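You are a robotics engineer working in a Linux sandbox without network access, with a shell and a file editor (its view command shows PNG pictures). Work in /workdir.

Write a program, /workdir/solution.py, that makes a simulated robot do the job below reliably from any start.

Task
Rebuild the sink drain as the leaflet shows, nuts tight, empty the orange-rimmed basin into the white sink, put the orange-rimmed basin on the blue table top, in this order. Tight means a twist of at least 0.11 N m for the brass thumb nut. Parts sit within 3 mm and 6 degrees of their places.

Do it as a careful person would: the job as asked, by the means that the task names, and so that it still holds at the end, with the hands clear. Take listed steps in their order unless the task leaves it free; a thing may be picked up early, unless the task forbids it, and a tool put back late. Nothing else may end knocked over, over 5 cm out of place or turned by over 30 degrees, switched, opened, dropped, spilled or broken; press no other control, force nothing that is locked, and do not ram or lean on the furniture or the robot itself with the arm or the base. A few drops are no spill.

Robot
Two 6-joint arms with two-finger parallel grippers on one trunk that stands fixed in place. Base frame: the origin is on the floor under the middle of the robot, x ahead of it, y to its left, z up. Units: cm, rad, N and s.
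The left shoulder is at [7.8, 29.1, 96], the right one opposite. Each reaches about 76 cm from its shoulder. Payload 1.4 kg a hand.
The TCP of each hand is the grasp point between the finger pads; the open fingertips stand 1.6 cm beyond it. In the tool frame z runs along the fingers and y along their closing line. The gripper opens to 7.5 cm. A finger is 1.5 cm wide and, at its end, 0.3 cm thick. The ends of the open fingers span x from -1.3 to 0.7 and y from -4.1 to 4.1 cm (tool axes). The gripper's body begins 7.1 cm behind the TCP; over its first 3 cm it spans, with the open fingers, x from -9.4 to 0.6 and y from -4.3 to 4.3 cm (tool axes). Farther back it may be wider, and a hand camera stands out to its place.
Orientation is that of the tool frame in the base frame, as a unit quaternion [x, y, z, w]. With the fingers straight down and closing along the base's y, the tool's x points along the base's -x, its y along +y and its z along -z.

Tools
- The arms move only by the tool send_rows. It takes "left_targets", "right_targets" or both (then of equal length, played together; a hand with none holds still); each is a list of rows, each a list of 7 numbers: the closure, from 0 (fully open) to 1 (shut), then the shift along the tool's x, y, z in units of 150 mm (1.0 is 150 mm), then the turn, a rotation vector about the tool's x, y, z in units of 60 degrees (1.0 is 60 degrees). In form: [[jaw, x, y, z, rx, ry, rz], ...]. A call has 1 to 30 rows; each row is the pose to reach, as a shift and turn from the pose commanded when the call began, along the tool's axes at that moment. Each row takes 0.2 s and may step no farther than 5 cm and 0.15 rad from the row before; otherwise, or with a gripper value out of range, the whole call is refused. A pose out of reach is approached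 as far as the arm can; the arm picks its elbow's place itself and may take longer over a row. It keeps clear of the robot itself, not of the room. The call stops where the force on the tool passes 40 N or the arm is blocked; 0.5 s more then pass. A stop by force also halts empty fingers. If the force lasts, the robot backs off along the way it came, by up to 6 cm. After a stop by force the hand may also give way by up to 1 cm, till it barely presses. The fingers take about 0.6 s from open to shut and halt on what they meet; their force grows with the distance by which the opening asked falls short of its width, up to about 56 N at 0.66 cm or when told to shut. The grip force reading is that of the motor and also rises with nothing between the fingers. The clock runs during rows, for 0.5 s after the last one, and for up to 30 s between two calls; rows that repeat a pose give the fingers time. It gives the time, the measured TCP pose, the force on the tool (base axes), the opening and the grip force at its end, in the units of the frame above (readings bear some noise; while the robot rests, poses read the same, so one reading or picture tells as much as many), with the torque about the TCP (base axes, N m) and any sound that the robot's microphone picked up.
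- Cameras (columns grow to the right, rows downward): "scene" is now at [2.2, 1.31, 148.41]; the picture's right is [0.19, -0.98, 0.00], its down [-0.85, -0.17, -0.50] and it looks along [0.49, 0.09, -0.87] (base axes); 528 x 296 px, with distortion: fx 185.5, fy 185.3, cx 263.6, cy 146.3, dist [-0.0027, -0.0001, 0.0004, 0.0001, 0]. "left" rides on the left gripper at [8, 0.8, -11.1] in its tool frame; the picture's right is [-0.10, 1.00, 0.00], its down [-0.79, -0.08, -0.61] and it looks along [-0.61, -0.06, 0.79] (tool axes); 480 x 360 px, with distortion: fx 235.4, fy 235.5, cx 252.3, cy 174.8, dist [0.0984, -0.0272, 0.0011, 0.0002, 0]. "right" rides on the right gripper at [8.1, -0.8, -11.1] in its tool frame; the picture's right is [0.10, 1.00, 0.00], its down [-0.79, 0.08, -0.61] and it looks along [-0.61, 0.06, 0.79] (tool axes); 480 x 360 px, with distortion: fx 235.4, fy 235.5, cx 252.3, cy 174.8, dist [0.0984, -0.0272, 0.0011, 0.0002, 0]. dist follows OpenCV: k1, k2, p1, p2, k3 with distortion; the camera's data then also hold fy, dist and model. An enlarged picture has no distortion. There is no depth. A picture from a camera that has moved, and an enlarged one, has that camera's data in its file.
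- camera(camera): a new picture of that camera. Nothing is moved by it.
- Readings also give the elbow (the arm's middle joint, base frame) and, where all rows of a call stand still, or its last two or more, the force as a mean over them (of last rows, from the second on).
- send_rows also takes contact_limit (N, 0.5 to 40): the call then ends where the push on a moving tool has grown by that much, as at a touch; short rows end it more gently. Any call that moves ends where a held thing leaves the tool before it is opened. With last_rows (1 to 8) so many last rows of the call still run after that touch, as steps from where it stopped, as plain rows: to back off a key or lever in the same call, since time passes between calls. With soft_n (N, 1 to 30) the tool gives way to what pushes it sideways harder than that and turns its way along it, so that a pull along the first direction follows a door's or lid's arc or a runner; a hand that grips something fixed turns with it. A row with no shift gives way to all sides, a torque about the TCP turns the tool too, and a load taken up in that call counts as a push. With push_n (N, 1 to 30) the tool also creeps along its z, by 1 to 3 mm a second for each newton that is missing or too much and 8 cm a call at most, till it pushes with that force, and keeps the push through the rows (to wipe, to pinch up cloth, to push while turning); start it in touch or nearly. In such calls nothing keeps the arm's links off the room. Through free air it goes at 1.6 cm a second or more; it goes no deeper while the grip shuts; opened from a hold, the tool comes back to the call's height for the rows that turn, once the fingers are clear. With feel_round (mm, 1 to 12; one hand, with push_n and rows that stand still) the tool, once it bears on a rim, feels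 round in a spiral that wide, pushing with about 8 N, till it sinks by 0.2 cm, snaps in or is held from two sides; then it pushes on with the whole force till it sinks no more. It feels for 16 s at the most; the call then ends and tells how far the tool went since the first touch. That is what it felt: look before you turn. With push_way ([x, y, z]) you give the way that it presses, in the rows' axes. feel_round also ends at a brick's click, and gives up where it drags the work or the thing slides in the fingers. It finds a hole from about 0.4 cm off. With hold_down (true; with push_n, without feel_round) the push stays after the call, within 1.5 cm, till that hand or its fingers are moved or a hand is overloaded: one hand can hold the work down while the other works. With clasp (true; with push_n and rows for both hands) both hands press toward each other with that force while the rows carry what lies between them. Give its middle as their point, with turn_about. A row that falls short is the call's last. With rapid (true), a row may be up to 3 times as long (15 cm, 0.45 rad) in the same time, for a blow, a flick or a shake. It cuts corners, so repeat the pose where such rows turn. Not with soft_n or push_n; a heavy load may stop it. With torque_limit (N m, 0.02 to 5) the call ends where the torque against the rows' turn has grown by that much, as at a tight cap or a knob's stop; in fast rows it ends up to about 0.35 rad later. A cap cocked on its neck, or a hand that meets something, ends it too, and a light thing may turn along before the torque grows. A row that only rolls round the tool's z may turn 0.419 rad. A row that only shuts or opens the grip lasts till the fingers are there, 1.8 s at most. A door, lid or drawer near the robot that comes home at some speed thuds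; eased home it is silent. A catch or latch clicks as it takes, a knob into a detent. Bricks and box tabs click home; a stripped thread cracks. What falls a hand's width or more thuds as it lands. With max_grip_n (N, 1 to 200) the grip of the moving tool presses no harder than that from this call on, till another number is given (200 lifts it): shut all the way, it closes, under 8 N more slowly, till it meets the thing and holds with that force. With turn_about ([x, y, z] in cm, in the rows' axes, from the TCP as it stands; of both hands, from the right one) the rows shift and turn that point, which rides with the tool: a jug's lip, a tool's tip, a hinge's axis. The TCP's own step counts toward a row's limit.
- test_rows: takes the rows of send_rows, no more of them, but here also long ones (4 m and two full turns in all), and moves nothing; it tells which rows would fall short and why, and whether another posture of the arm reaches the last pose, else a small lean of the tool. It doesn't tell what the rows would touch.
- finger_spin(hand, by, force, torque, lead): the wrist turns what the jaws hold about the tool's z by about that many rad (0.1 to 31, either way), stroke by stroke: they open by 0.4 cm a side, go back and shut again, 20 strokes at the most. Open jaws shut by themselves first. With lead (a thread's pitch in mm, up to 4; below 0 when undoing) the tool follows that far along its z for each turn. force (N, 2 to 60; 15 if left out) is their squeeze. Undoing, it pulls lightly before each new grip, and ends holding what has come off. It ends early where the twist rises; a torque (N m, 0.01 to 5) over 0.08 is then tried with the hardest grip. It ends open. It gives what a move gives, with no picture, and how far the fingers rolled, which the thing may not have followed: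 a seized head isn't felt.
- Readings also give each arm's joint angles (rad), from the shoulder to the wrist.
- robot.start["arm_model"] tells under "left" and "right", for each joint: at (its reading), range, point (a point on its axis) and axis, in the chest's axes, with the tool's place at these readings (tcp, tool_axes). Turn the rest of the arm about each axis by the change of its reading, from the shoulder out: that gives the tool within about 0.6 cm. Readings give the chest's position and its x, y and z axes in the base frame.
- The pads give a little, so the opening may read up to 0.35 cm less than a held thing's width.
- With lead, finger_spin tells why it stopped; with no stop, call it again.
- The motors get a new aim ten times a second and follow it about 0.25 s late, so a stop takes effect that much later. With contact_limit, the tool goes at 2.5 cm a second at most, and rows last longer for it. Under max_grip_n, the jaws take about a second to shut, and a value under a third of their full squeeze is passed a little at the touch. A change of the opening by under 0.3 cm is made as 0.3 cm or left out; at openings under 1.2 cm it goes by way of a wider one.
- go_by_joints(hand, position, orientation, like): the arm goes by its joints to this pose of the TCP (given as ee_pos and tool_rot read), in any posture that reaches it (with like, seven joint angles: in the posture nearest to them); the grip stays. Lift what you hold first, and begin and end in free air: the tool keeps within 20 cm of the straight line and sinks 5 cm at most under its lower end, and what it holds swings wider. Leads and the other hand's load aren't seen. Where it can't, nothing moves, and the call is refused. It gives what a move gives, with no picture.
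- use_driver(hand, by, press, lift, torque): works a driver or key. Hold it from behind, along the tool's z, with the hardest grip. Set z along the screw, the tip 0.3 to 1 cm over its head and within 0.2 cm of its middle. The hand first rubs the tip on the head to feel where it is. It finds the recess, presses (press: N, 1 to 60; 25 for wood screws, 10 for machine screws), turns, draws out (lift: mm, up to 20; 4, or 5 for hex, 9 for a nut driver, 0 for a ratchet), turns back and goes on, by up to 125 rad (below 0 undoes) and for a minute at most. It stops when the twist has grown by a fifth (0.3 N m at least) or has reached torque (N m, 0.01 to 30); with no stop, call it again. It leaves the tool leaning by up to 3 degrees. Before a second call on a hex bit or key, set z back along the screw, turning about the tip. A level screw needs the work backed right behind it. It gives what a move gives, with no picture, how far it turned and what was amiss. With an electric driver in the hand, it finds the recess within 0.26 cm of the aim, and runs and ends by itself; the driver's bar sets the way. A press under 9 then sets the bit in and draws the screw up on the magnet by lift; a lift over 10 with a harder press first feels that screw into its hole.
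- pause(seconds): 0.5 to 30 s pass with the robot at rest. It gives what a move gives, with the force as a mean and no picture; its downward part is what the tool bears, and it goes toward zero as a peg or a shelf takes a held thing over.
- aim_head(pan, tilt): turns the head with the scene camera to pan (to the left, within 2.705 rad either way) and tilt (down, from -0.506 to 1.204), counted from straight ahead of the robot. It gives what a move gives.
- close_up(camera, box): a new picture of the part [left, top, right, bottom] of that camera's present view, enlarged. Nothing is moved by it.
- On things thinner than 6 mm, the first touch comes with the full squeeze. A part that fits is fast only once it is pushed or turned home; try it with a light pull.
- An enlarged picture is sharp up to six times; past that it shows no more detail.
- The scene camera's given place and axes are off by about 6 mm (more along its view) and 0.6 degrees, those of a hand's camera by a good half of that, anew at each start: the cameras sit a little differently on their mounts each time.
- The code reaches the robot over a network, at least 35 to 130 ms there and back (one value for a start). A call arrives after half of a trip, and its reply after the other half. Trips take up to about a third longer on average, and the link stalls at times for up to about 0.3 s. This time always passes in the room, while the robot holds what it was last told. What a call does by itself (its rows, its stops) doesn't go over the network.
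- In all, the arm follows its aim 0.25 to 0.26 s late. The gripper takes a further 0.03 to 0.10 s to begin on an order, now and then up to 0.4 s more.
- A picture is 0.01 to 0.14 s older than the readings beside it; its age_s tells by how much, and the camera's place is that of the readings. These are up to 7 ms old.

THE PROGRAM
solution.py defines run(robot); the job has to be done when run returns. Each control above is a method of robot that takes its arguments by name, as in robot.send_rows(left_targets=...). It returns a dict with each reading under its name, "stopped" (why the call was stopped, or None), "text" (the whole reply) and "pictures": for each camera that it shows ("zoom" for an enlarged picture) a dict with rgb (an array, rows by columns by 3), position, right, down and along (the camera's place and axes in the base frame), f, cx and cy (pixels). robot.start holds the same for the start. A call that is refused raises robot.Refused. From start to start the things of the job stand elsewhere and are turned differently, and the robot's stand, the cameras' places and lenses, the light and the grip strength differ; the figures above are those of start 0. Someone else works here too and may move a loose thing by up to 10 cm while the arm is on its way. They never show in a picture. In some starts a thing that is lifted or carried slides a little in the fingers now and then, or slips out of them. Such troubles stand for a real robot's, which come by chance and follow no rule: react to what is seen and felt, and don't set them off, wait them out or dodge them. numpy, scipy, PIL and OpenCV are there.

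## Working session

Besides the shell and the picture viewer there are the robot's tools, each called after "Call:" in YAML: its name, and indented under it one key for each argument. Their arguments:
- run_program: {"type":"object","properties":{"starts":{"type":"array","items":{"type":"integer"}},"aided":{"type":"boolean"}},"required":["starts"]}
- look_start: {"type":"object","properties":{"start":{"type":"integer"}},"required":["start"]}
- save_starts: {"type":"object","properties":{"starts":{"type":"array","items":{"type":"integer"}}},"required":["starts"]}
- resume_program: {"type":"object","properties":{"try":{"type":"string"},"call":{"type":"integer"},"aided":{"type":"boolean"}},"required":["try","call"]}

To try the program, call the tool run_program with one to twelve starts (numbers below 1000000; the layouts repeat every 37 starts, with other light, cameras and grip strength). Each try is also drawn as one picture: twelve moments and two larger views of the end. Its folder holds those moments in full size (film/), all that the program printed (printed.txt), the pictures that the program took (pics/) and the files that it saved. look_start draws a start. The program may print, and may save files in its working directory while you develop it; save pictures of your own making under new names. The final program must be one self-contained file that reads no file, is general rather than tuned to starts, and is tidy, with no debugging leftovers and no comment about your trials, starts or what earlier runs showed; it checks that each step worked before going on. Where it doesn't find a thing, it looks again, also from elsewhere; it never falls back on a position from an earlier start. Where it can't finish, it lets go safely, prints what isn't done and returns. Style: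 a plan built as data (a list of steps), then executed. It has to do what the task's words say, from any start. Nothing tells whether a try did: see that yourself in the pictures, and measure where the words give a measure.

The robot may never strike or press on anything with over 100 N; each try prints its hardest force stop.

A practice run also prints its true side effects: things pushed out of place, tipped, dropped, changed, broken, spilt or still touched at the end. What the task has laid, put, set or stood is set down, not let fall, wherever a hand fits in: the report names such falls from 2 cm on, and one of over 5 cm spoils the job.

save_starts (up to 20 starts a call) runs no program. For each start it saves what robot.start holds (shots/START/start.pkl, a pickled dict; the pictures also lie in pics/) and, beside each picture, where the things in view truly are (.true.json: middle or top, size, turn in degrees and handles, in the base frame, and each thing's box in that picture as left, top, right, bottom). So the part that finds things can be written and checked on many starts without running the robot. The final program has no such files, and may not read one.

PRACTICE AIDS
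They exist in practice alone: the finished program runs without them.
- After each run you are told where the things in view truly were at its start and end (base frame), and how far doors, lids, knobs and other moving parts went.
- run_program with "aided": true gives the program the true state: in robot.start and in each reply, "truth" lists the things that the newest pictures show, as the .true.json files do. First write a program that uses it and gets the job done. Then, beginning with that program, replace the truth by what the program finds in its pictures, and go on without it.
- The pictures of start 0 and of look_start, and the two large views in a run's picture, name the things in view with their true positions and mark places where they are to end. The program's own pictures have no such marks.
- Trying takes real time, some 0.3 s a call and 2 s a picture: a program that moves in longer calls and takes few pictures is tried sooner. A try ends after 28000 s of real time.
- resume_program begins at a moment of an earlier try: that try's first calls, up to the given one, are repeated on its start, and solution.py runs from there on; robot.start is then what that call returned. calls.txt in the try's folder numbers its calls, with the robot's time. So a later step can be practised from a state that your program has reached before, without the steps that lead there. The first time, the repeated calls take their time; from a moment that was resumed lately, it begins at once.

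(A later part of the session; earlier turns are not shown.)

```bash
cd /workdir/dev; cat src/a_base.py src/c_hand.py
```

```text
"""Rebuild a sink drain from its loose parts, then empty a basin into the sink.

Lengths are in cm and angles in rad, in the robot's base frame.  The arms do not stand where they
are read to, so each is first calibrated on the drain with its own camera, and every grip and fit
is aimed by matching the known circles of the parts to the edges in that camera's pictures.
"""
from dataclasses import dataclass
from functools import lru_cache

import cv2
import numpy as np
from scipy.optimize import least_squares
from scipy.spatial import ConvexHull
from scipy.spatial.transform import Rotation

# ------------------------------------------------------------------ the workplace

TABLE_Z = 74.0
RIM_Z = 74.4
FLOOR_Z = 67.0                          # of the sink, level with the drain's flange
SINK_INNER = np.array([19.3, 15.2])     # half sizes about the drain
SINK_OUTER = np.array([21.3, 17.2])
TABLE_FRONT, TABLE_BACK, TABLE_SIDE = 24.0, 45.0, 64.0      # the top's edges, from the drain
TAP = np.array([15.0, -6.0, 27.0])      # the spout's end, from the drain
FLANGE_RADIUS = 5.6
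BORE = [(4.82, 0.0), (3.05, -0.6), (2.6, -2.85)]        # radius and height of the drain's steps
CUP_MOUTH = (1.76, -3.7)                # the same of the seated trap cup's rim
STUDS = np.array([[0.0, 3.9, 0.0], [0.0, -3.9, 0.0]])
STUD_TOP = 1.05
BALL_RADIUS = 1.08
BASIN_RADIUS, BASIN_HEIGHT = 16.0, 11.6
UP = np.array([0.0, 0.0, 1.0])


@dataclass(frozen=True)
class Part:
    """A part's size, how it is gripped and where it belongs.  Heights are those of its foot."""
    radius: float
    height: float
    entry: float        # over the sink's floor, where it begins to go in
    seat: float         # over the sink's floor, in the finished drain
    drop: float         # how far above its seat it may be let go, where the fingers get no deeper
    ends: float         # how far above its foot the fingers end
    touch: float        # how far above their ends they touch it
    free_gap: float
    grip_gap: float     # wider than the free gap for a part that is gripped from inside

    @property
    def hollow(self):
        return self.grip_gap > self.free_gap


PARTS = {
    "cup": Part(2.25, 4.0, -0.3, -7.7, 1.5, 3.0, 1.0, 0.6, 2.45),
    "ball": Part(1.1, 2.2, -0.3, -7.3, 4.3, 0.85, 0.25, 3.6, 1.6),
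    "ring": Part(2.9, 0.8, -0.3, -2.85, 0.6, 0.36, 0.44, 2.5, 4.3),
    "funnel": Part(2.9, 3.4, -0.3, -4.75, 0.4, 3.0, 0.4, 1.6, 3.9),
    "sieve": Part(2.9, 1.5, -0.3, -2.35, 0.4, 0.75, 0.75, 0.6, 2.8),
    "grate": Part(4.7, 2.2, STUD_TOP, -0.5, 0.2, 1.0, 0.5, 3.0, 0.6),
    "nut": Part(0.9, 1.4, STUD_TOP, 0.3, 0.2, 0.6, 0.35, 3.2, 1.15),
}


class Trouble(Exception):
    """A step did not work out."""


# ------------------------------------------------------------------ geometry

def rot_x(a):
    c, s = np.cos(a), np.sin(a)
    return np.array([[1, 0, 0], [0, c, -s], [0, s, c]])


def rot_y(a):
    c, s = np.cos(a), np.sin(a)
    return np.array([[c, 0, s], [0, 1, 0], [-s, 0, c]])


def rot_z(a):
    c, s = np.cos(a), np.sin(a)
    return np.array([[c, -s, 0], [s, c, 0], [0, 0, 1]])


def turn(vector):
    return cv2.Rodrigues(np.asarray(vector, float))[0]


def turn_of(matrix):
    return Rotation.from_matrix(matrix).as_rotvec()


def norm(v):
    return float(np.linalg.norm(v))


def unit(v):
    return np.asarray(v, float) / np.linalg.norm(v, axis=-1, keepdims=True)


def wrap(angle, period=2 * np.pi):
    return (angle + period / 2) % period - period / 2


def ramp(x, zero, one):
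    return np.clip((x - zero) / (one - zero), 0, 1)


def swing(a, b):
    """The smallest rotation that takes direction a to direction b."""
    axis = np.cross(a, b)
    return turn(axis / max(norm(axis), 1e-12) * np.arctan2(norm(axis), a @ b))


def circle(radius, z=0.0, n=48):
    a = np.arange(n) * 2 * np.pi / n
    return np.c_[radius * np.cos(a), radius * np.sin(a), np.full(n, z)]


def drum(place, radius, height):
    """Points round the foot and the top of an upright cylinder."""
    return place + np.vstack([circle(radius, 0, 12), circle(radius, height, 12)])


def level_distance(points, place):
    return np.linalg.norm((np.asarray(points) - place)[..., :2], axis=-1)


class Pose:
    """A place p and axes R."""

    def __init__(self, p=(0, 0, 0), R=None):
        self.p = np.array(p, float)
        self.R = np.eye(3) if R is None else np.array(R, float)

    def __matmul__(self, other):
        return Pose(self.p + self.R @ other.p, self.R @ other.R)

    def __call__(self, points):
        return np.asarray(points, float) @ self.R.T + self.p

    def inverse(self):
        return Pose(-self.R.T @ self.p, self.R.T)

    def shifted(self, by):
        return Pose(self.p + by, self.R)

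    def turned(self, R, about):
        return Pose(about + R @ (self.p - about), R @ self.R)

    def steps_to(self, other, length, angle):
        """Even steps to another pose, none longer or turning more than given."""
        shift, rotation = other.p - self.p, turn_of(other.R @ self.R.T)
        count = int(max(norm(shift) / length, norm(rotation) / angle)) + 1
        return [Pose(self.p + shift * k / count, turn(rotation * k / count) @ self.R) for k in range(1, count)] + [other]

    @property
    def axis(self):
        return self.R[:, 2]

    @property
    def tilt(self):
        return float(np.arccos(np.clip(self.R[2, 2], -1, 1)))

    @property
    def yaw(self):
        return float(np.arctan2(self.R[1, 0], self.R[0, 0]))

    def with_yaw(self, yaw):
        return Pose(self.p, swing(UP, self.axis) @ rot_z(yaw))


# ------------------------------------------------------------------ kinematics

SIDE = {"left": 1, "right": -1}
JOINT_LOW = np.array([-2.583, -1.536, 0.035, -1.536, 0.035, -2.059])
JOINT_HIGH = np.array([3.019, 2.059, 3.054, 1.536, 3.107, 2.059])
JOINT_GIVE = np.array([1 / 80] * 3 + [1 / 10] * 3)      # rad for each N m
SHOULDER_OUT = 2.0
UPPER_ARM = 26.4
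FOREARM = np.array([24.5, 0.0, 6.0])
WRIST_LINK = 7.4
WRIST_TO_TCP = np.array([-4.4, 0.0, -16.63])
FINGERS_DOWN = np.diag([-1.0, 1.0, -1.0])
STRAIGHT_ELBOW = np.arctan2(FOREARM[2], FOREARM[0])


def arm_root(side):
    return np.array([6.0, 30.0 * side, 96.0])


def chain(side, q):
    """The joints' places and axes, and the tool's pose, at joint angles q."""
    R = rot_z(-side * q[0])
    points = [arm_root(side)]
    points.append(points[-1] + SHOULDER_OUT * R[:, 0])
    points.append(points[-1] + R @ rot_y(q[1]) @ (UPPER_ARM * UP))
    points.append(points[-1] + R @ rot_y(q[1] + q[2] - np.pi / 2) @ FOREARM)
    axes = [-side * UP, R[:, 1], R[:, 1], R[:, 1]]
    R = R @ rot_y(q[1] + q[2] + q[3] - np.pi)
    points += [points[-1] - WRIST_LINK * R[:, 2]] * 2
    axes.append(side * R[:, 0])
    R = R @ rot_x(side * (q[4] - np.pi / 2))
    axes.append(side * R[:, 2])
    R = R @ rot_z(side * q[5])
    return np.array(points), np.array(axes), Pose(points[-1] + R @ WRIST_TO_TCP, R @ FINGERS_DOWN)


def forward(side, q):
    return chain(side, q)[2]


def inverse(side, pose):
    """The joint angles that give the tool this pose, or None."""
    R = pose.R @ FINGERS_DOWN
    wrist = pose.p - R @ WRIST_TO_TCP - arm_root(side)
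    heading = np.arctan2(wrist[1], wrist[0])
    R = rot_z(-heading) @ R
    pitch, roll, spin = np.arctan2(R[0, 2], R[2, 2]), np.arcsin(np.clip(-R[1, 2], -1, 1)), np.arctan2(R[1, 0], R[1, 1])
    out = np.hypot(wrist[0], wrist[1]) - SHOULDER_OUT + WRIST_LINK * np.sin(pitch)
    up = wrist[2] + WRIST_LINK * np.cos(pitch)
    fore = norm(FOREARM)
    cosine = (out ** 2 + up ** 2 - UPPER_ARM ** 2 - fore ** 2) / (2 * UPPER_ARM * fore)
    if abs(cosine) > 1:
        return None
    bend = np.arccos(cosine)
    shoulder = np.arctan2(out, up) - np.arctan2(fore * np.sin(bend), UPPER_ARM + fore * cosine)
    elbow = bend + STRAIGHT_ELBOW
    return np.array([-side * heading, shoulder, elbow, pitch + np.pi - shoulder - elbow,
                     side * roll + np.pi / 2, side * spin])


def joint_room(q):
    """How far the joints are from their ends and the elbow from being straight."""
    if q is None:
        return -1.0
    return float(min((q - JOINT_LOW).min(), (JOINT_HIGH - q).min(), 0.5 * (q[2] - STRAIGHT_ELBOW - 0.15)))


def weight_moments(side, q):
    """Roughly what the arm's own weight loads each joint with, in N m."""
    points, axes, tool = chain(side, q)
    places = np.array([points[1], (points[1] + points[2]) / 2, (points[2] + points[3]) / 2, points[3], points[4],
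                       (2 * points[4] + tool.p) / 3])
    masses = np.array([0.0, 1.4, 1.0, 0.45, 0.4, 0.8])
    beyond = np.cumsum(masses[::-1])[::-1]
    lever = np.cumsum((masses[:, None] * places)[::-1], 0)[::-1] - beyond[:, None] * points
    return 0.098 * (lever[:, 0] * axes[:, 1] - lever[:, 1] * axes[:, 0])


def hand_axes(heading, lean):
    """Fingers down, closing across the heading, their tips leaning along it."""
    return rot_z(heading) @ rot_y(-lean) @ FINGERS_DOWN


def heading_of(pose):
    return float(np.arctan2(-pose.R[0, 1], pose.R[1, 1]))


# ------------------------------------------------------------------ the gripper's shape

FULL_GAP = 7.5
TIP = np.array([0.0, 0.0, 1.6])         # middle of the fingers' ends, in the tool frame
FINGER_SECTIONS = [(1.6, -0.65, 0.7, 0.3), (0.1, -2.05, 0.71, 0.5), (-0.9, -2.95, 0.72, 0.72),
                   (-3.4, -5.3, 0.78, 1.6), (-6.7, -9.5, 0.85, 2.4)]        # z, x from, x to, thickness


def finger_corners(gap, which):
    return np.array([[x, which * (gap / 2 + t), z] for z, x0, x1, thick in FINGER_SECTIONS
                     for x in (x0, x1) for t in (0, thick)])


@lru_cache(None)
def hand_solids(gap):
    """The fingers and the gripper's body as convex solids: rows of planes, in the tool frame."""
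    body = [[x, y, z] for x in (-9.6, 0.9) for y in (-6.5, 6.5) for z in (-6.7, -16.0)]
    solids = [np.array(body)]
    for which in (-1, 1):
        corners = finger_corners(gap, which)
        solids += [corners[:12], corners[8:]]
    return [ConvexHull(s).equations for s in solids]


def hidden_by(solids, eye, points):
    """Which points are hidden from the eye by one of the convex solids."""
    hidden = np.zeros(len(points), bool)
    for planes in solids:
        start = planes[:, :3] @ eye + planes[:, 3] - 0.04
        slope = (points - eye) @ planes[:, :3].T
        reach = -start / np.where(np.abs(slope) < 1e-9, 1e-9, slope)
        enter = np.where(slope < 0, reach, -np.inf).max(1)
        leave = np.where(slope >= 0, reach, np.inf).min(1)
        hidden |= (enter < leave) & (enter < 1) & (leave > 0)
    return hidden


def drum_solid(pose, radius, height):
    return ConvexHull(pose(drum(0.0, radius, height))).equations


@lru_cache(None)
def finger_points(gap):
    """Points along the fingers' edges, in the tool frame."""
    points = []
    for which in (-1, 1):
        corners = finger_corners(gap, which).reshape(-1, 4, 3)
        points += [a + share * (b - a) for a, b in zip(corners, corners[1:]) for share in (0, 0.2, 0.4, 0.6, 0.8)]
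    return np.vstack(points)


BODY_POINTS = np.array([[x, y, z] for x in (-9.6, -4.4, 0.9) for y in (-6.5, -3, 0, 3, 6.5) for z in (-6.7, -9.5)]
                       + [[8 + x, y, z - 11.1] for x, z in ((1.9, 0), (-1.9, 0), (0, 1.9)) for y in (-2.1, 0, 2.1)])
HAND_POINTS = np.vstack([finger_points(4.0)[::3], BODY_POINTS])
CHEST = np.array([16.2, 43.1, 85.7])    # front, side and top of the beam that carries the arms


def body_clearance(side, pose):
    """How far the hand keeps from the robot's chest and from its own shoulder."""
    points = pose(HAND_POINTS)
    return float(min((np.abs(points) - CHEST).max(1).min(),
                     np.maximum(level_distance(points, arm_root(side)) - 5.5, points[:, 2] - 101.0).min()))


def finger_middle(lean, height):
    """How far the middle of a leaning finger lies ahead of its end, at a height above that end."""
    c, s = np.cos(lean), np.sin(lean)
    back = -(0.7 + s * height) / c
    front = 0.65 * c + (0.93 * c - s) * max(0.0, height - 0.65 * s) / (c + 0.93 * s)
    return (back + front) / 2


def grip_pose(kind, heading, lean):
    """The tool's pose on an upright part, from that part's foot."""
    part = PARTS[kind]
    ends = max(part.ends + 2.4 * max(0.0, part.touch - 0.5) * max(0.0, -lean), 0.12 + 0.7 * abs(np.sin(lean)))
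    ahead = -finger_middle(lean, max(0.1, part.touch + part.ends - ends))
    return Pose(ahead * rot_z(heading)[:, 0] + ends * UP, hand_axes(heading, lean)) @ Pose(-TIP)

# ------------------------------------------------------------------ an arm with its hand and camera

class Hand:
    """Moves one arm in true coordinates, and learns how these differ from its readings."""

    # joint zeros, shift of the whole arm, give under weight, camera's shift and turn
    SPREAD = np.r_[0.03, 0.03, 0.03, 0.06, 0.06, 0.08, [2.0] * 3, 0.002, 0.003, 0.01, 0.01, [0.4] * 3, [0.006] * 3]

    def __init__(self, link, name):
        self.link, self.name, self.side = link, name, SIDE[name]
        self.errors = np.zeros(len(self.SPREAD))
        self.mount = self.reading().inverse() @ View(link.first["pictures"][name]).read
        self.white = None
        self.sightings = []
        self.tip_in_camera = None
        self.closure = float(np.clip(1 - self.gap / FULL_GAP, 0, 1))
        self.load = self.held = None            # what it holds, and that thing's pose in the tool frame
        self.command = self.aim = self.reading()
        self.goal = self.pose()
        self.lag = np.zeros(3)                  # added to the commanded place, to make up for friction

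    # ---- readings and the model

    def reading(self):
        last = self.link.last
        return Pose(last[self.name + "_ee_pos"], Rotation.from_quat(last[self.name + "_tool_rot"]).as_matrix())

    @property
    def gap(self):
        return float(self.link.last[self.name + "_finger_gap"])

    @property
    def grip_force(self):
        return float(self.link.last[self.name + "_grasp_force"])

    @property
    def force(self):
        return np.array(self.link.last[self.name + "_force"], float)

    def joints(self):
        return np.delete(np.array(self.link.last[self.name + "_joint angles"], float), 2)

    def joints_at(self, reading):
        """Joint angles for a pose near the present one, also where the elbow is nearly straight."""
        q = self.joints()
        for _ in range(4):
            points, axes, pose = chain(self.side, q)
            jacobian = np.vstack([np.cross(axes, pose.p - points).T, 20 * axes.T])
            miss = np.r_[reading.p - pose.p, 20 * turn_of(reading.R @ pose.R.T)]
            q = q + np.linalg.solve(jacobian.T @ jacobian + 0.01 * np.eye(6), jacobian.T @ miss)
        return q

    def joint_errors(self, moments, errors):
        return errors[:6] + np.r_[0, errors[9:13] * moments[1:5], 0]

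    def true_pose(self, q, errors=None, moments=None):
        errors = self.errors if errors is None else errors
        moments = weight_moments(self.side, q) if moments is None else moments
        return forward(self.side, q + self.joint_errors(moments, errors)).shifted(errors[6:9])

    def true_mount(self, errors=None):
        errors = self.errors if errors is None else errors
        return Pose(self.mount.p + errors[13:16], turn(errors[16:19]) @ self.mount.R)

    def pose(self):
        return self.true_pose(self.joints_at(self.reading()))

    def joints_for(self, pose):
        q = inverse(self.side, pose.shifted(-self.errors[6:9]))
        return None if q is None else q - self.joint_errors(weight_moments(self.side, q), self.errors)

    def room(self, pose):
        """Above 0 where the arm can take the pose; about 0.3 is ample."""
        q = self.joints_for(pose)
        room = joint_room(q)
        if room < -0.1 or level_distance(pose.p, arm_root(self.side)) > 38:
            return room
        return min(room, (body_clearance(self.side, forward(self.side, q)) - 0.5) / 10)

    def bearing(self, point):
        """The heading from the arm's root to a point."""
        return float(np.arctan2(point[1] - 30.0 * self.side, point[0] - 6.0))

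    # ---- pictures and calibration

    def look(self, around=None, zoom=4.0):
        """A picture of the hand's camera; enlarged round some points, if given."""
        if around is None:
            view = View(self.link.picture(self.name), self.white)
        else:
            whole = View(self.link.first["pictures"][self.name])
            whole.camera = self.pose() @ self.true_mount()
            view = View(self.link.picture(self.name, whole.box_round(around, zoom)), self.white)
        view.joints = self.joints_at(view.read @ self.mount.inverse())
        view.solids = hand_solids(round(self.gap, 1))
        self.place(view)
        return view

    def place(self, view):
        view.tool = self.true_pose(view.joints)
        view.camera = view.tool @ self.true_mount()

    def find_tips(self):
        """Measure where the fingers' ends are for the camera, from two openings.  True if these agree."""
        seen = []
        for gap in (2.0, FULL_GAP):
            self.set_gap(gap, rows=3)
            view = self.look(self.pose()([[0.7, y, z] for y in (-4.8, 4.8) for z in (3.5, -1.0)]))
            for which in (-1, 1):
                end = finger_corner(view, which, self.gap)
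                if end is None:
                    return False
                seen.append((which, self.gap, (end - view.middle) / view.focal))

        def misses(x):
            ends = np.array([x[:3] + self.mount.R.T @ [0.7, which * (gap / 2 + x[3]), 0.0]
                             for which, gap, _ in seen])
            slant = np.array([[0, which * gap / 2 * x[4]] for which, gap, _ in seen])
            return np.r_[(ends[:, :2] + slant - ends[:, 2:] * [ray for *_, ray in seen]).ravel(), (x[3] - 0.3) * 0.1]

        found = least_squares(misses, np.r_[self.mount.inverse()(TIP), 0.3, 0.0])
        if np.abs(found.fun).max() > 0.04 or norm(self.mount(found.x[:3]) - TIP) > 1.6:
            return False
        self.tip_in_camera = found.x[:3]
        return True

    def note(self, view, drain, studs):
        """Keep a sighting of the drain, with the direction of its studs if they were seen."""
        unmodelled = np.diag([0.12, 0.12, 0.12, 0.006, 0.006]) ** 2
        covariance = np.linalg.inv(drain.weight / 4 + np.diag([1e-3, 1e-3, 1e-3, 1.0, 1.0])) + unmodelled
        whiten = np.diag([0.0] * 5 + [0.0 if studs is None else 100.0])
        whiten[:5, :5] = np.linalg.inv(np.linalg.cholesky(covariance))
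        seen = view.camera.inverse() @ drain.pose.with_yaw(0.0 if studs is None else studs - np.pi / 2)
        self.sightings.append((view.joints, weight_moments(self.side, view.joints), seen, whiten))

    def calibrate(self, drain):
        """Fit the arm's errors to all sightings so far."""
        home = inverse(self.side, Pose([35.0, 15.0 * self.side, 85.0], FINGERS_DOWN))
        home_moments, home_place = weight_moments(self.side, home), forward(self.side, home).p

        def misses(x):
            errors = x * self.SPREAD
            mount = self.true_mount(errors)
            out = [x, (self.true_pose(home, errors, home_moments).p - home_place) / [1.6, 1.6, 0.6]]
            if self.tip_in_camera is not None:
                out.append((mount(self.tip_in_camera) - TIP) / 0.01)
            for q, moments, seen, whiten in self.sightings:
                thing = self.true_pose(q, errors, moments) @ mount @ seen
                out.append(whiten @ np.r_[thing.p - drain, -thing.axis[1], thing.axis[0], thing.yaw])
            return np.concatenate(out)

        self.errors = least_squares(misses, self.errors / self.SPREAD, loss="soft_l1", f_scale=2.0,
                                    max_nfev=15).x * self.SPREAD
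        self.goal = self.pose()

    # ---- moving

    def send(self, readings, **options):
        """Send poses, given as they should read, to the arm.  True if none was cut short."""
        commands = [self.command]
        for self.aim in readings:
            commands += commands[-1].steps_to(self.aim.shifted(self.lag), 4.8, 0.145)
        for first in range(1, len(commands), 30):
            steps = [self.command.inverse() @ command for command in commands[first:first + 30]]
            rows = [[self.closure] + np.r_[step.p / 15, turn_of(step.R) * 3 / np.pi].tolist() for step in steps]
            reply = self.link.call("send_rows", **{self.name + "_targets": rows}, **options)
            if reply["stopped"] or "out of reach" in reply["text"]:
                self.command = self.aim = self.reading()
                self.goal, self.lag = self.pose(), np.zeros(3)
                return False
            self.command = commands[first + len(steps) - 1]
        return True

    def reading_for(self, pose):
        q = self.joints_for(pose)
        if q is None:
            raise Trouble("a pose is out of the %s arm's reach" % self.name)
        return forward(self.side, q)

    def follow(self, poses, speed=12.0, rest=0, **options):
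        """Go through true poses on straight lines, at speed cm/s."""
        readings = [self.aim]
        for pose in poses:
            readings += readings[-1].steps_to(self.reading_for(pose), 0.2 * speed, min(0.13, 0.015 * speed))
        self.goal = poses[-1]
        return self.send(readings[1:] + readings[-1:] * rest, **options)

    def move(self, pose, speed=12.0, rest=0, **options):
        return self.follow([pose], speed, rest, **options)

    def way_to(self, pose):
        """The poses that the hand passes when all joints turn evenly to a pose."""
        start, end = self.joints_at(self.aim), self.joints_for(pose)
        if joint_room(end) < -0.05:
            raise Trouble("a pose is out of the %s arm's reach" % self.name)
        count = int(max(np.abs(end - start).max() / 0.08, norm(pose.p - self.goal.p) / 2.5)) + 1
        return [self.true_pose(start + (end - start) * k / count) for k in range(1, count)] + [pose]

    def creep(self, pose, point=TIP, gain=(0.5, 0.5, 0.5)):
        """A short step to a pose; what a point of the hand then falls short goes into the next command."""
        if not self.move(pose, 2.5):
            raise Trouble("the %s hand was stopped" % self.name)
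        miss = pose(point) - self.pose()(point)
        self.lag += np.clip(miss, -0.6, 0.6) * gain
        return miss

    def ask_gap(self, gap):
        """Give the fingers a new opening with the next move."""
        self.closure = float(np.clip(1 - gap / FULL_GAP, 0, 1))

    def set_gap(self, gap, rows=2, **options):
        self.ask_gap(gap)
        return self.send([self.aim] * rows, **options)

    def holds(self):
        """Whether something keeps the fingers from the opening that was asked for."""
        return self.load is not None and abs(self.gap - FULL_GAP * (1 - self.closure)) > 0.17


class Link:
    """The robot, with its latest readings."""

    def __init__(self, robot):
        self.robot, self.first, self.last = robot, robot.start, robot.start

    def call(self, control, **arguments):
        try:
            reply = getattr(self.robot, control)(**arguments)
        except self.robot.Refused as refusal:
            raise Trouble("%s was refused: %s" % (control, refusal)) from None
        if "left_ee_pos" in reply:
            self.last = reply
        return reply

    def picture(self, camera, box=None):
        if box is None:
            return self.call("camera", camera=camera)["pictures"][camera]
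        return self.call("close_up", camera=camera, box=box)["pictures"]["zoom"]
```

```bash
cd /workdir/dev; cat src/d_site.py src/g_plan.py; cat wrap.py
```

```text
# ------------------------------------------------------------------ the robot at the sink

class Site:
    """The robot, and what it has learnt about where things are."""

    def __init__(self, robot):
        self.link = Link(robot)
        self.hands = {name: Hand(self.link, name) for name in SIDE}
        self.drain = self.white = self.leaflet = self.overview = None
        self.loose = []                 # (kind, foot) of the parts that stand about
        self.fitted = []                # kinds of the parts that are in the drain
        self.basin_way = []             # the poses that the basin has passed since it was gripped
        self.water = USUAL_WATER        # the weight of what it holds, in N

    def other(self, hand):
        return self.hands["right" if hand.name == "left" else "left"]

    # ---- keeping clear

    def in_sink(self, points):
        """How far points lie inside the sink's walls."""
        return (SINK_INNER - np.abs(np.asarray(points)[..., :2] - self.drain[:2])).min(-1)

    def before_leaflet(self, points):
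        foot = np.full(len(points), self.drain[0] + SINK_OUTER[0] + 1.0)
        if self.leaflet is not None:
            line = np.polyval(self.leaflet, points[:, 1])
            foot = np.where(points[:, 1] > self.drain[1] + SINK_OUTER[1], line, np.maximum(line, foot))
        foot = np.where(points[:, 1] > self.drain[1], foot + 0.3 * (points[:, 2] - TABLE_Z), self.drain[0] + TABLE_BACK)
        return foot - points[:, 0]

    def off_furniture(self, points):
        """How far points keep from the sink's walls and rim, and from the leaflet."""
        inside = self.in_sink(points)
        walls = np.max([inside, SINK_INNER[0] - SINK_OUTER[0] - inside, points[:, 2] - RIM_Z], 0)
        return float(np.minimum(walls, self.before_leaflet(points)).min())

    def off_ground(self, points):
        return float((points[:, 2] - np.where(self.in_sink(points) > 0, FLOOR_Z, TABLE_Z)).min())

    def off_parts(self, points, but=None):
        """How far points keep from the loose parts, but for the one at a given place."""
        return min((float(np.maximum(level_distance(points, foot) - PARTS[kind].radius,
                                     points[:, 2] - foot[2] - PARTS[kind].height).min())
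                    for kind, foot in self.loose if but is None or level_distance(foot, but) > 1.0), default=9.0)

    def clearance(self, pose, gap, but=None):
        """How far the hand keeps from all that is known, the ground under its fingers aside."""
        body = pose(BODY_POINTS)
        points = np.vstack([pose(finger_points(gap)), body])
        return min(self.off_furniture(points), self.off_ground(body), self.off_parts(points, but))

    def bore_clearance(self, pose, gap):
        """How far the fingers keep from the drain's steps, and from its studs."""
        points = pose(finger_points(gap)) - self.drain
        steps = min(np.maximum(radius - level_distance(points, 0.0), points[:, 2] - z).min() for radius, z in BORE)
        studs = pose.inverse()(self.drain + STUDS + STUD_TOP * UP)
        return float(steps), min(float((studs @ s[:, :3].T + s[:, 3]).max(1).min()) for s in hand_solids(gap)) - 0.25

    def roof(self, points, margin):
        """The heights that points must keep on their way."""
        heights = np.where(self.in_sink(points) > 2.0, FLOOR_Z + 1.5, RIM_Z) + margin
        for kind, foot in self.loose:
            near = level_distance(points, foot) < PARTS[kind].radius + 2.5
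            heights[near] = np.maximum(heights[near], foot[2] + PARTS[kind].height + 1.5)
        heights[points[:, 1] < self.drain[1] - SINK_INNER[1] - 1] = TABLE_Z + BASIN_HEIGHT + 3.0
        at_chest = (np.abs(points[:, :2]) < CHEST[:2] + 2.0).all(1)
        heights[at_chest] = np.maximum(heights[at_chest], CHEST[2] + 2.0)
        return heights

    # ---- getting about

    def raised(self, hand, pose, height):
        """The pose with the fingers' ends at a height at least, drawn in if the arm is too short for that."""
        pose = pose.shifted(UP * max(0.0, height - pose(TIP)[2]))
        inward = -rot_z(hand.bearing(pose.p))[:, 0]
        ways = [(d, 0.0) for d in np.arange(0, 8, 0.25)] + [(d, a) for a in (0.1, 0.2, 0.3, 0.45) for d in (0, 3, 6)]
        choices = (pose.turned(turn(np.cross(UP, inward) * lean), pose(TIP)).shifted(d * inward) for d, lean in ways)
        return next((choice for choice in choices if joint_room(hand.joints_for(choice)) > 0), pose)

    def upright_way(self, hand, pose, heights):
        count = int(abs(heights[1] - heights[0]) / 2) + 2
        return [self.raised(hand, pose, z) for z in np.linspace(*heights, count)[1:]]

    def rise(self, hand, height, speed=8.0):
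        if height > hand.goal(TIP)[2] + 0.05:
            hand.follow(self.upright_way(hand, hand.goal, (hand.goal(TIP)[2], height)), speed)

    def way_over(self, hand, pose):
        """Poses that lead to a pose over all that stands in between, no higher than they need."""
        shape, margin = HAND_POINTS, 5.0
        if hand.load is not None:
            part = PARTS[hand.load]
            shape, margin = np.vstack([shape, hand.held(drum(0.0, part.radius, part.height))]), 1.5
        poses = [hand.goal] + hand.way_to(pose)
        if len(poses) < 6 and level_distance(pose(TIP), hand.goal(TIP)) < 3:
            return poses[1:]
        needs = [p(TIP)[2] + (self.roof(p(shape), margin) - p(shape)[:, 2]).max() for p in poses]
        heights = [max(needs[max(0, k - 1):k + 2] + [p(TIP)[2]]) for k, p in enumerate(poses)]
        return (self.upright_way(hand, poses[0], (poses[0](TIP)[2], heights[0]))
                + [self.raised(hand, p, z) for p, z in zip(poses[1:], heights[1:])]
                + self.upright_way(hand, pose, (heights[-1], pose(TIP)[2])))

    def travel(self, hand, pose, speed=14.0, alone=True):
        if alone:
            self.park(self.other(hand))
        hand.lag = np.zeros(3)
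        for _ in range(3):
            arrived = hand.follow(self.way_over(hand, pose), speed)
            if hand.load is not None and not hand.holds():
                raise Trouble("the %s slipped out of the fingers" % hand.load)
            if arrived:
                return
            speed = 9.0
        raise Trouble("the %s arm did not get where it should" % hand.name)

    def park(self, hand):
        """Swing an arm aside, out of the head's view and the other arm's way."""
        heading = 1.15 * hand.side
        pose = Pose(arm_root(hand.side) + 24 * rot_z(heading)[:, 0] + 2 * UP, hand_axes(heading, 0.0))
        if norm(hand.goal.p - pose.p) < 3:
            return
        if self.drain is None:
            hand.follow(hand.way_to(pose), 20.0)
        else:
            self.travel(hand, pose, 20.0, alone=False)

    def view_pose(self, hand, point, heading, elevation, distance, above=0.25):
        """The hand's pose from which its camera sees a point, an angle above the picture's middle."""
        sight = rot_z(heading) @ [np.cos(elevation), 0, -np.sin(elevation)]
        R = hand_axes(heading, np.pi / 2 - elevation + above - np.arccos(hand.mount.axis[2]))
        return Pose(point - distance * sight - R @ hand.mount.p, R)

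    def go_to_see(self, hand, point, turned, elevation, distance):
        """Point the hand's camera at a point, as nearly in the given way as the arm can.  True if it can."""
        choices = (self.view_pose(hand, point, hand.bearing(point) + turned * share, elevation - lower, distance + farther)
                   for share in (1, 0.75, 0.5, 0.25, 0) for lower in (0, 0.1, 0.2, -0.2, -0.4) for farther in (0, 3, 6))
        pose = next((p for p in choices if hand.room(p) > 0.1 and self.clearance(p, FULL_GAP) > 2.0), None)
        if pose is not None:
            self.travel(hand, pose)
            hand.move(pose, rest=2)
        return pose is not None

    # ---- looking about

    def enlarged(self, points):
        """A picture of the head's camera, enlarged round some points."""
        if self.overview is None:
            self.overview = View(self.link.picture("scene"))
        return View(self.link.picture("scene", self.overview.box_round(points)), self.white)

    def head_view(self, xs, ys, zs):
        """An enlarged picture of a box, with both arms out of the way."""
        for hand in self.hands.values():
            self.park(hand)
        return self.enlarged([[x, y, z] for x in xs for y in ys for z in zs])

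    def parts_in(self, view):
        """The loose parts that a picture shows on the table and on the sink's floor, as (kind, foot)."""
        found = []
        table = grid(self.drain[:2] - (TABLE_FRONT + 1, SINK_OUTER[1] + 6), self.drain[:2] + (30, TABLE_SIDE), TABLE_Z, 0.25)
        floor = grid(self.drain[:2] - SINK_INNER - 4, self.drain[:2] + SINK_INNER + 4, FLOOR_Z, 0.25)
        through = floor + (view.camera.p - floor) * (RIM_Z - FLOOR_Z) / (view.camera.p[2] - FLOOR_Z)
        zones = [(table, (self.in_sink(table) < 0.3) & (self.before_leaflet(table.reshape(-1, 3)) > 0).reshape(table.shape[:2])),
                 (floor, (self.in_sink(floor) > 0) & (self.in_sink(through) > 0) & (level_distance(floor, self.drain) > 7.0))]
        for kind in ("grate", "sieve", "funnel", "cup", "ring", "ball", "nut"):
            scores = [patch_scores(view, kind, places) * allowed for places, allowed in zones]
            for _ in range((2 if kind == "nut" else 1) - self.fitted.count(kind)):
                for other, foot in found:
                    for (places, _), score in zip(zones, scores):
                        score[level_distance(places, foot) < PARTS[other].radius + 0.9] = 0
                foot, score = max((best_patch(places, score) for (places, _), score in zip(zones, scores)),
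                                  key=lambda patch: patch[1])
                if score > 0.5:
                    found.append((kind, foot))
        return found

    def survey(self):
        """See where the loose parts are now."""
        view = self.head_view(self.drain[0] + np.array([-25, 27]), self.drain[1] + np.array([-18, 65]), [TABLE_Z])
        if self.leaflet is None:
            self.leaflet = find_leaflet(view, self.drain)
        self.loose = self.parts_in(view)

    def misses(self, kind):
        """Whether a part of this kind is neither fitted nor known to stand about."""
        return [other for other, _ in self.loose].count(kind) + self.fitted.count(kind) < (2 if kind == "nut" else 1)

    def search(self, kind):
        """Look for a part with the left hand's camera, where the head's may not see it."""
        hand = self.hands["left"]
        for x, y, z in ((-16, 26, TABLE_Z), (-14, 48, TABLE_Z), (8, 44, TABLE_Z), (8, 24, TABLE_Z), (-8, 0, FLOOR_Z)):
            if self.go_to_see(hand, np.r_[self.drain[:2] + (x, y), z], 0.6 * np.sign(x), 1.15, 30.0):
                seen = [(other, foot) for other, foot in self.parts_in(hand.look()) if other == kind]
                if seen:
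                    self.loose += seen
                    return


def find_drain(site):
    for pan, tilt in ((0.15, 1.0), (-0.2, 0.9), (0.5, 0.9)):
        site.link.call("aim_head", pan=pan, tilt=tilt)
        site.overview = None
        view = site.head_view((22, 68), (-28, 24), [FLOOR_Z])
        found = find_flange(view, (45.0, -2.0), 22.0)
        if found is not None:
            view.balance(found[1])
            flange = fit(view, "drain", Pose(found[0]), (0.6, 0.6, 0.02), 0.01)
            if flange.good():
                site.drain, site.white = np.r_[flange.pose.p[:2], FLOOR_Z], found[1]
                return site.survey()
    raise Trouble("the drain was not found")


def calibrate(site, name):
    """Look at the drain from several sides, and at the own fingers, to learn an arm's errors."""
    hand = site.hands[name]
    for way in ((0.0, 0.85, 28), (0.9, 0.95, 24), (-0.9, 0.95, 24), (0.0, 0.7, 19), (0.4, 0.7, 22), (-0.4, 0.8, 30)):
        if not site.go_to_see(hand, site.drain, *way):
            continue
        rough = not hand.sightings
        view = hand.look(site.drain + circle(13.0 if rough else 7.5))
        spot = find_flange(view, site.drain, 7.0 if rough else 4.0)
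        if spot is None:
            continue
        if hand.white is None:
            hand.white = spot[1]
            view.balance(hand.white)
        flange = fit(view, "drain", fit(view, "drain", Pose(spot[0]), 0.9, 0.05).pose, 0.9, 0.05)
        if not flange.good(0.7, 0.5):
            continue
        if hand.tip_in_camera is None:
            hand.find_tips()
        hand.note(view, flange, find_studs(view, flange.pose))
        hand.calibrate(site.drain)
        if len(hand.sightings) >= 4 and hand.tip_in_camera is not None:
            return
    if len(hand.sightings) < 2 or hand.tip_in_camera is None:
        raise Trouble("the %s arm could not be calibrated" % name)


# ------------------------------------------------------------------ the plan

def clear_hands(site):
    for hand in site.hands.values():
        site.park(hand)


PLAN = [
    ("find the drain", find_drain, ()),
    ("calibrate the right arm", calibrate, ("right",)),
    ("calibrate the left arm", calibrate, ("left",)),
    ("put in the trap cup", put_in, ("cup",)),
    ("put in the float ball", put_in, ("ball",)),
    ("put in the seal ring", put_in, ("ring",)),
    ("put in the dip funnel", put_in, ("funnel",)),
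    ("put in the hair sieve", put_in, ("sieve",)),
    ("put on the grate", put_in, ("grate",)),
    ("put on the first nut", put_in, ("nut", 0)),
    ("tighten the first nut", tighten, (0,)),
    ("put on the second nut", put_in, ("nut", 1)),
    ("tighten the second nut", tighten, (1,)),
    ("empty the basin into the sink", empty_basin, ()),
    ("put the basin on the table top", put_basin_down, ()),
    ("take the hands away", clear_hands, ()),
]


def give_up(site):
    """Set down whatever is held, and take the hands away."""
    for hand in site.hands.values():
        try:
            if hand.name == "right":
                set_basin_down(site)
            if hand.holds():
                set_aside(site, hand)
            hand.load = None
            site.park(hand)
        except Trouble as trouble:
            print("The %s hand is not clear: %s." % (hand.name, trouble))


def run(robot):
    site = Site(robot)
    for done, (_, step, arguments) in enumerate(PLAN):
        try:
            step(site, *arguments)
        except Trouble as trouble:
            give_up(site)
            print("Stopped, as %s.  Not done: %s." % (trouble, "; ".join(name for name, *_ in PLAN[done:])))
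            return

# ---- logging wrappers
def short(x):
    if isinstance(x, Site): return ''
    if isinstance(x, Hand): return x.name[0].upper()
    if isinstance(x, View): return 'p%s' % x.index
    if isinstance(x, Pose): return 'P%s t%.2f' % (x.p, x.tilt)
    if isinstance(x, float): return '%.2f' % x
    if isinstance(x, (tuple, list)): return '(' + ' '.join(short(v) for v in x[:6]) + ')'
    if callable(x): return 'f'
    return str(x)
CUR = ['']
def tt():
    t = truth(None) if CALLS else {}
    return ' '.join('%s%s y%s t%s' % (n, np.array(t[n]['centre']), t[n]['yaw'], t[n]['tilt']) for n in t if n.rstrip('2') == CUR[0])
def logged(name, before=False):
    f = globals()[name]
    def g(*a, **k):
        if before: say('>', name, *[short(x) for x in a])
        t = time.process_time(); r = f(*a, **k); t = time.process_time() - t
        say('<', name, *([] if before else [short(x) for x in a]), '=', short(r), '(%.1fs)' % t if t > 1 else '', tt())
        return r
    globals()[name] = g
for _n in 'take lower_in let_go set_aside feel_in grip_basin set_basin_down'.split(): logged(_n, True)
for _n in 'best_hand sight_part sight_drain sight_in_drain best_stroke plan_pour basin_in find_basin find_studs find_holes'.split(): logged(_n)
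def _tinit(self, *a):
    Exception.__init__(self, *a); say('TROUBLE', *a, tt())
Trouble.__init__ = _tinit
def method(cls, name, text):
    f = getattr(cls, name)
    def g(self, *a, **k):
        r = f(self, *a, **k); say(name, text(self, r, *a), tt()); return r
    setattr(cls, name, g)
def heldtxt(h): return '' if h.load is None else 'held %s ax%s' % ((h.pose() @ h.held).p, np.degrees((h.pose() @ h.held).axis[:2]).round(1))
method(Hand, 'creep', lambda h, r, *a: '%s tip %s miss %s F %s gap %.2f %s' % (h.name[0], h.pose()(TIP), r, h.force.round(0), h.gap, heldtxt(h)))
_carry = carry
def carry(site, poses, *a):
    r = _carry(site, poses, *a); h = site.hands['right']; want = poses[-1] @ h.held.inverse()
    say('carry', r, 'n%d miss %s %.3f lag %.1f F %s gap %.2f w %.1f %s' % (len(poses), want.p - h.pose().p, norm(turn_of(want.R @ h.pose().R.T)), norm(h.command.p - h.reading().p), h.force.round(0), h.gap, site.water, heldtxt(h)), tt()); return r
method(Hand, 'set_gap', lambda h, r, *a: '%s %.2f -> %.2f %.0fN' % (h.name[0], a[0], h.gap, h.grip_force))
method(Hand, 'calibrate', lambda h, r, *a: '%s n%d %s %s' % (h.name[0], len(h.sightings), np.degrees(h.errors[:6]).round(1), h.errors[6:9]))
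method(Hand, 'find_tips', lambda h, r, *a: '%s %s' % (r, h.tip_in_camera is not None and h.mount(h.tip_in_camera)))
_sbh = sight_basin_held
def sight_basin_held(hand):
    try: _sbh(hand)
    finally: f = FITS[-1]; say('sight_basin_held sup %.2f seen %.2f swing %s tilt %.1f' % (f['support'], f['seen'], np.degrees(turn_of(rim_grip().R @ hand.held.R)).round(1), np.degrees((hand.pose() @ hand.held).tilt)), tt())
method(Site, 'survey', lambda s, r, *a: ' '.join('%s%s' % (k, p[:2].round(1)) for k, p in s.loose))
_sh = sight_held
def sight_held(hand, view):
    old = hand.held; r = _sh(hand, view); say('sight_held', r, 'p%s moved %s' % (view.index, hand.held.p - old.p), heldtxt(hand), 'yaw %.1f' % np.degrees((hand.pose() @ hand.held).yaw), tt()); return r
_follow = Hand.follow
def follow(self, poses, speed=12.0, rest=0, **o):
    r = _follow(self, poses, speed, rest, **o)
    if 'torque_limit' in o: say('stroke', r, 'heading %.2f gap %.2f grip %.0f T %s F %s z %.2f' % (heading_of(self.pose()), self.gap, self.grip_force, self.link.last[self.name + '_wrist_torque'], self.force.round(0), self.pose()(TIP)[2]), tt())
    return r
Hand.follow = follow
STEPS = None
BY_START = {}
EE = {0: (29.26, 16.11, 101.19), 1: (25.6, 47.2, 101.08), 2: (26.57, 45.55, 101.03), 3: (22.43, 49.99, 101.08), 4: (26.43, 46.28, 101.13), 5: (27.91, 43.58, 100.97), 6: (29.14, 16.3, 101.2), 7: (29.29, 16.16, 101.21), 8: (30.39, 13.89, 101.24), 9: (26.51, 6.74, 101.23), 10: (19.71, 52.44, 101.11), 11: (25.96, 46.25, 100.84), 12: (22.08, 49.94, 101.27), 13: (32.97, 31.69, 101.21), 14: (32.52, 22.45, 101.18), 15: (26.34, 45.67, 100.9), 16: (27.18, 44.62, 101.02), 17: (29.65, 15.38, 101.21), 18: (31.72, 23.6, 101.22), 19: (25.73, 9.0, 101.22)}
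STATE_NAME = None
def run(robot):
    try:
        site = Site(robot) if STATE is None else resumed(robot)
        steps = BY_START.get(min(EE, key=lambda k: norm(np.array(EE[k]) - robot.start['left_ee_pos'])), STEPS) if STATE is None else STEPS
        if isinstance(steps, tuple): steps, opts = steps; globals().update(opts)
        first = 0 if STATE is None else int(STATE_NAME)
        for k, (name, step, arguments) in enumerate(PLAN):
            if k < first or steps is not None and k not in steps: continue
            checkpoint(str(k), site); say('=====', name)
            CUR[0] = arguments[0] if step is put_in else 'nut' if step is tighten else 'basin' if 'basin' in name else ''
            try: step(site, *arguments)
            except Trouble as trouble:
                say('FAILED', name, trouble, loud=True); dump(); give_up(site); return
            dump()
        say('DONE', loud=True)
    except Exception:
        say(traceback.format_exc()[-900:], loud=True)
    finally: dump()
```

```bash
cd /workdir; grep -v "fit#" runs/039_start7/lines.txt | awk '/===== put in the dip funnel/,/===== put in the hair/' | cut -c1-230 | head -80
```

```text
[150 224s p38] ===== put in the dip funnel
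[153 232s p39] survey grate[56.9 32.8] sieve[40.8 27.3] funnel[49.2 17.4] nut[27.1 27.9] nut[35.  20.4] funnel[48.6 17.5 75.7] y158.0 t0
[153 232s p39] > take  funnel 2 [47.13 -4.98 67.  ]
[153 232s p39] < best_hand  funnel P[49.16 17.45 74.  ] t0.00 [47.13 -4.98 67.  ] = (L (0.04 -0.28 0.35))  funnel[48.6 17.5 75.7] y158.0 t0
[156 241s p40] < sight_part L funnel P[49.16 17.45 74.  ] t0.00 1.00 = P[48.44 17.82 74.05] t0.01  funnel[48.6 17.5 75.7] y158.0 t0
[157 242s p40] creep l tip [48.86 18.47 79.77] miss [-0.15 -0.1  -0.12] F [ 1. -0. -0.] gap 1.64  funnel[48.6 17.5 75.7] y158.0 t0
[158 243s p40] creep l tip [48.83 18.09 79.13] miss [-0.19  0.04 -0.28] F [-0. -0.  0.] gap 1.64  funnel[48.6 17.5 75.7] y158.0 t0
[159 244s p40] creep l tip [48.57 17.95 78.37] miss [ 0.02 -0.01 -0.12] F [-2.  1.  1.] gap 1.64  funnel[48.6 17.5 75.7] y158.0 t0
[160 244s p41] < sight_part L funnel P[48.44 17.82 74.05] t0.01 0.30 = P[48.47 17.85 74.07] t0.01  funnel[48.6 17.5 75.7] y158.0 t0
[161 245s p41] creep l tip [48.56 17.75 77.77] miss [0.01 0.07 0.  ] F [-0.  0.  1.] gap 1.64  funnel[48.6 17.5 75.7] y158.0 t0
[162 246s p41] creep l tip [48.6  17.76 77.05] miss [-0.04  0.06  0.02] F [ 0. -0.  0.] gap 1.64  funnel[48.6 17.5 75.7] y158.0 t0
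[163 247s p41] set_gap l 3.90 -> 3.65 0N funnel[48.4 17.6 75.7] y162.0 t2
[165 248s p42] sight_held True p42 moved [ 0.03  0.   -0.02] held [47.95 17.99 74.96] ax[ 1.2 -0.5] yaw -0.0 funnel[47.9 17.7 76.6] y162.0 t1
[165 248s p42] < take = L  funnel[47.9 17.7 76.6] y162.0 t1
[165 248s p42] > lower_in  L [0. 0. 0.] -0.90 -4.65
[167 252s p42] creep l tip [48.   -4.57 73.05] miss [-0.29  0.02 -0.33] F [ 0. -0.  0.] gap 3.65 held [47.9  -4.43 70.08] ax[-0.2 -0.1] funnel[47.6 -4.4 71.6] y127.0 t2
[168 253s p42] creep l tip [47.64 -4.73 72.29] miss [-0.06  0.03 -0.16] F [0. 1. 1.] gap 3.65 held [47.54 -4.59 69.31] ax[-0.2  0. ] funnel[47.2 -4.5 70.9] y127.0 t2
[169 253s p43] sight_held True p43 moved [ 0.07  0.   -0.04] held [47.5  -4.52 69.33] ax[-1.5  1.5] yaw -35.6 funnel[47.2 -4.5 70.9] y127.0 t2
[169 253s p43] < sight_drain  L p43 [47.13 -4.98 67.  ] = [47.07 -4.98 66.99]  funnel[47.2 -4.5 70.9] y127.0 t2
[170 254s p43] creep l tip [47.45 -5.09 71.52] miss [0.06 0.11 0.07] F [-2.  2.  1.] gap 3.65 held [47.24 -4.82 68.57] ax[-0.1  0.2] funnel[47.  -4.9 70.1] y127.0 t0
[171 255s p43] creep l tip [47.38 -5.03 71.18] miss [ 0.03 -0.09  0.01] F [ 0.  1. -0.] gap 3.65 held [47.16 -4.75 68.23] ax[0.1 0.1] funnel[46.9 -4.8 69.7] y127.0 t0
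[172 255s p44] sight_held True p44 moved [-0.01  0.01 -0.  ] held [47.16 -4.75 68.23] ax[0.  0.1] yaw -35.6 funnel[46.9 -4.8 69.7] y127.0 t0
[172 255s p44] < sight_drain  L p44 [47.07 -4.98 66.99] = [47.05 -4.97 67.02]  funnel[46.9 -4.8 69.7] y127.0 t0
[173 256s p44] creep l tip [47.22 -5.22 70.82] miss [ 0.05 -0.03  0.04] F [-3.  3.  1.] gap 3.65 held [47.   -4.94 67.87] ax[0.  0.1] funnel[46.8 -5.  69.4] y127.0 t0
[174 257s p44] creep l tip [47.21 -5.21 70.37] miss [ 0.06 -0.04 -0.01] F [ 0. -1.  0.] gap 3.65 held [46.99 -4.93 67.42] ax[-0.1  0.2] funnel[46.7 -5.  68.9] y127.0 t0
[175 258s p44] creep l tip [47.14 -5.22 69.87] miss [ 0.14 -0.03 -0.01] F [-0.  0.  0.] gap 3.65 held [46.91 -4.94 66.93] ax[0.1 0. ] funnel[46.7 -5.  68.4] y127.0 t0
[176 259s p44] creep l tip [47.22 -5.3  69.33] miss [0.05 0.05 0.03] F [ 0.  1. -0.] gap 3.65 held [47.   -5.02 66.38] ax[0.1 0. ] funnel[46.8 -5.1 67.9] y126.0 t0
[177 260s p44] creep l tip [47.23 -5.39 68.39] miss [ 0.04  0.14 -0.02] F [-0.  1.  0.] gap 3.65 held [47.01 -5.11 65.44] ax[0.1 0.2] funnel[46.8 -5.1 66.9] y126.0 t0
[178 261s p44] creep l tip [47.28 -5.33 67.41] miss [-0.01  0.08 -0.04] F [ 1. -0. -0.] gap 3.65 held [47.06 -5.05 64.46] ax[-0.1  0.2] funnel[46.8 -5.1 66. ] y126.0 t0
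[179 262s p44] creep l tip [47.21 -5.26 66.45] miss [ 0.05  0.02 -0.09] F [0. 0. 0.] gap 3.65 held [47.   -4.99 63.5 ] ax[-0.1  0.2] funnel[46.7 -5.1 65. ] y126.0 t0
[180 264s p44] creep l tip [47.23 -5.22 65.41] miss [ 0.05 -0.04 -0.05] F [-1.  0.  2.] gap 3.65 held [47.   -4.94 62.47] ax[ 0.1 -0. ] funnel[46.7 -5.1 64. ] y126.0 t0
[181 264s p44] creep l tip [47.34 -5.24 65.45] miss [-0.07 -0.01 -0.14] F [-0. -0.  0.] gap 3.65 held [47.12 -4.96 62.5 ] ax[0.  0.1] funnel[46.8 -5.1 64. ] y126.0 t0
[181 264s p44] < lower_in = None  funnel[46.8 -5.1 64. ] y126.0 t0
[181 264s p44] > let_go  L 73.00
[182 266s p44] set_gap l 1.60 -> 2.94 44N funnel[46.7 -4.8 64.3] y128.0 t6
[183 268s p44] < let_go = None  funnel[46.2 -4.3 71.4] y128.0 t10
[184 268s p45] < sight_drain  L p45 [47.13 -4.98 67.  ] = [47.13 -4.98 67.  ]  funnel[46.2 -4.3 71.4] y128.0 t10
[184 268s p45] < sight_in_drain  L funnel [0. 0. 0.] = P[ 0.92 -1.87  4.37] t0.21  funnel[46.2 -4.3 71.4] y128.0 t10
[184 268s p45] TROUBLE the funnel is not seated funnel[46.2 -4.3 71.4] y128.0 t10
[184 268s p45] > let_go  L 75.00
[185 269s p45] < let_go = None  funnel[46.  -4.2 73.2] y128.0 t10
[185 269s p45] > let_go  R 96.40
[185 269s p45] < let_go = None  funnel[46.  -4.2 73.2] y128.0 t10
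[188 276s p46] survey grate[56.9 32.8] sieve[40.8 27.3] nut[27.1 27.9] nut[35.  20.4] funnel[16.3 51.1 95.6] y-115.0 t28
[189 283s p46]   >> send_rows stopped in row 25 (left hand): the held thing left the tool; the commanded pose is now the measured one
[193 292s p47] < sight_drain  L p47 [47.13 -4.98 67.  ] = [47.13 -4.98 67.  ]  funnel[41.6 -4.3 73.7] y179.0 t20
[193 292s p47] < sight_in_drain  L funnel [0. 0. 0.] = P[ 0.27 -0.07  0.05] t0.02  funnel[41.6 -4.3 73.7] y179.0 t20
[193 292s p47] CHECK 7 call 193
[193 292s p47] ===== put in the hair sieve
```

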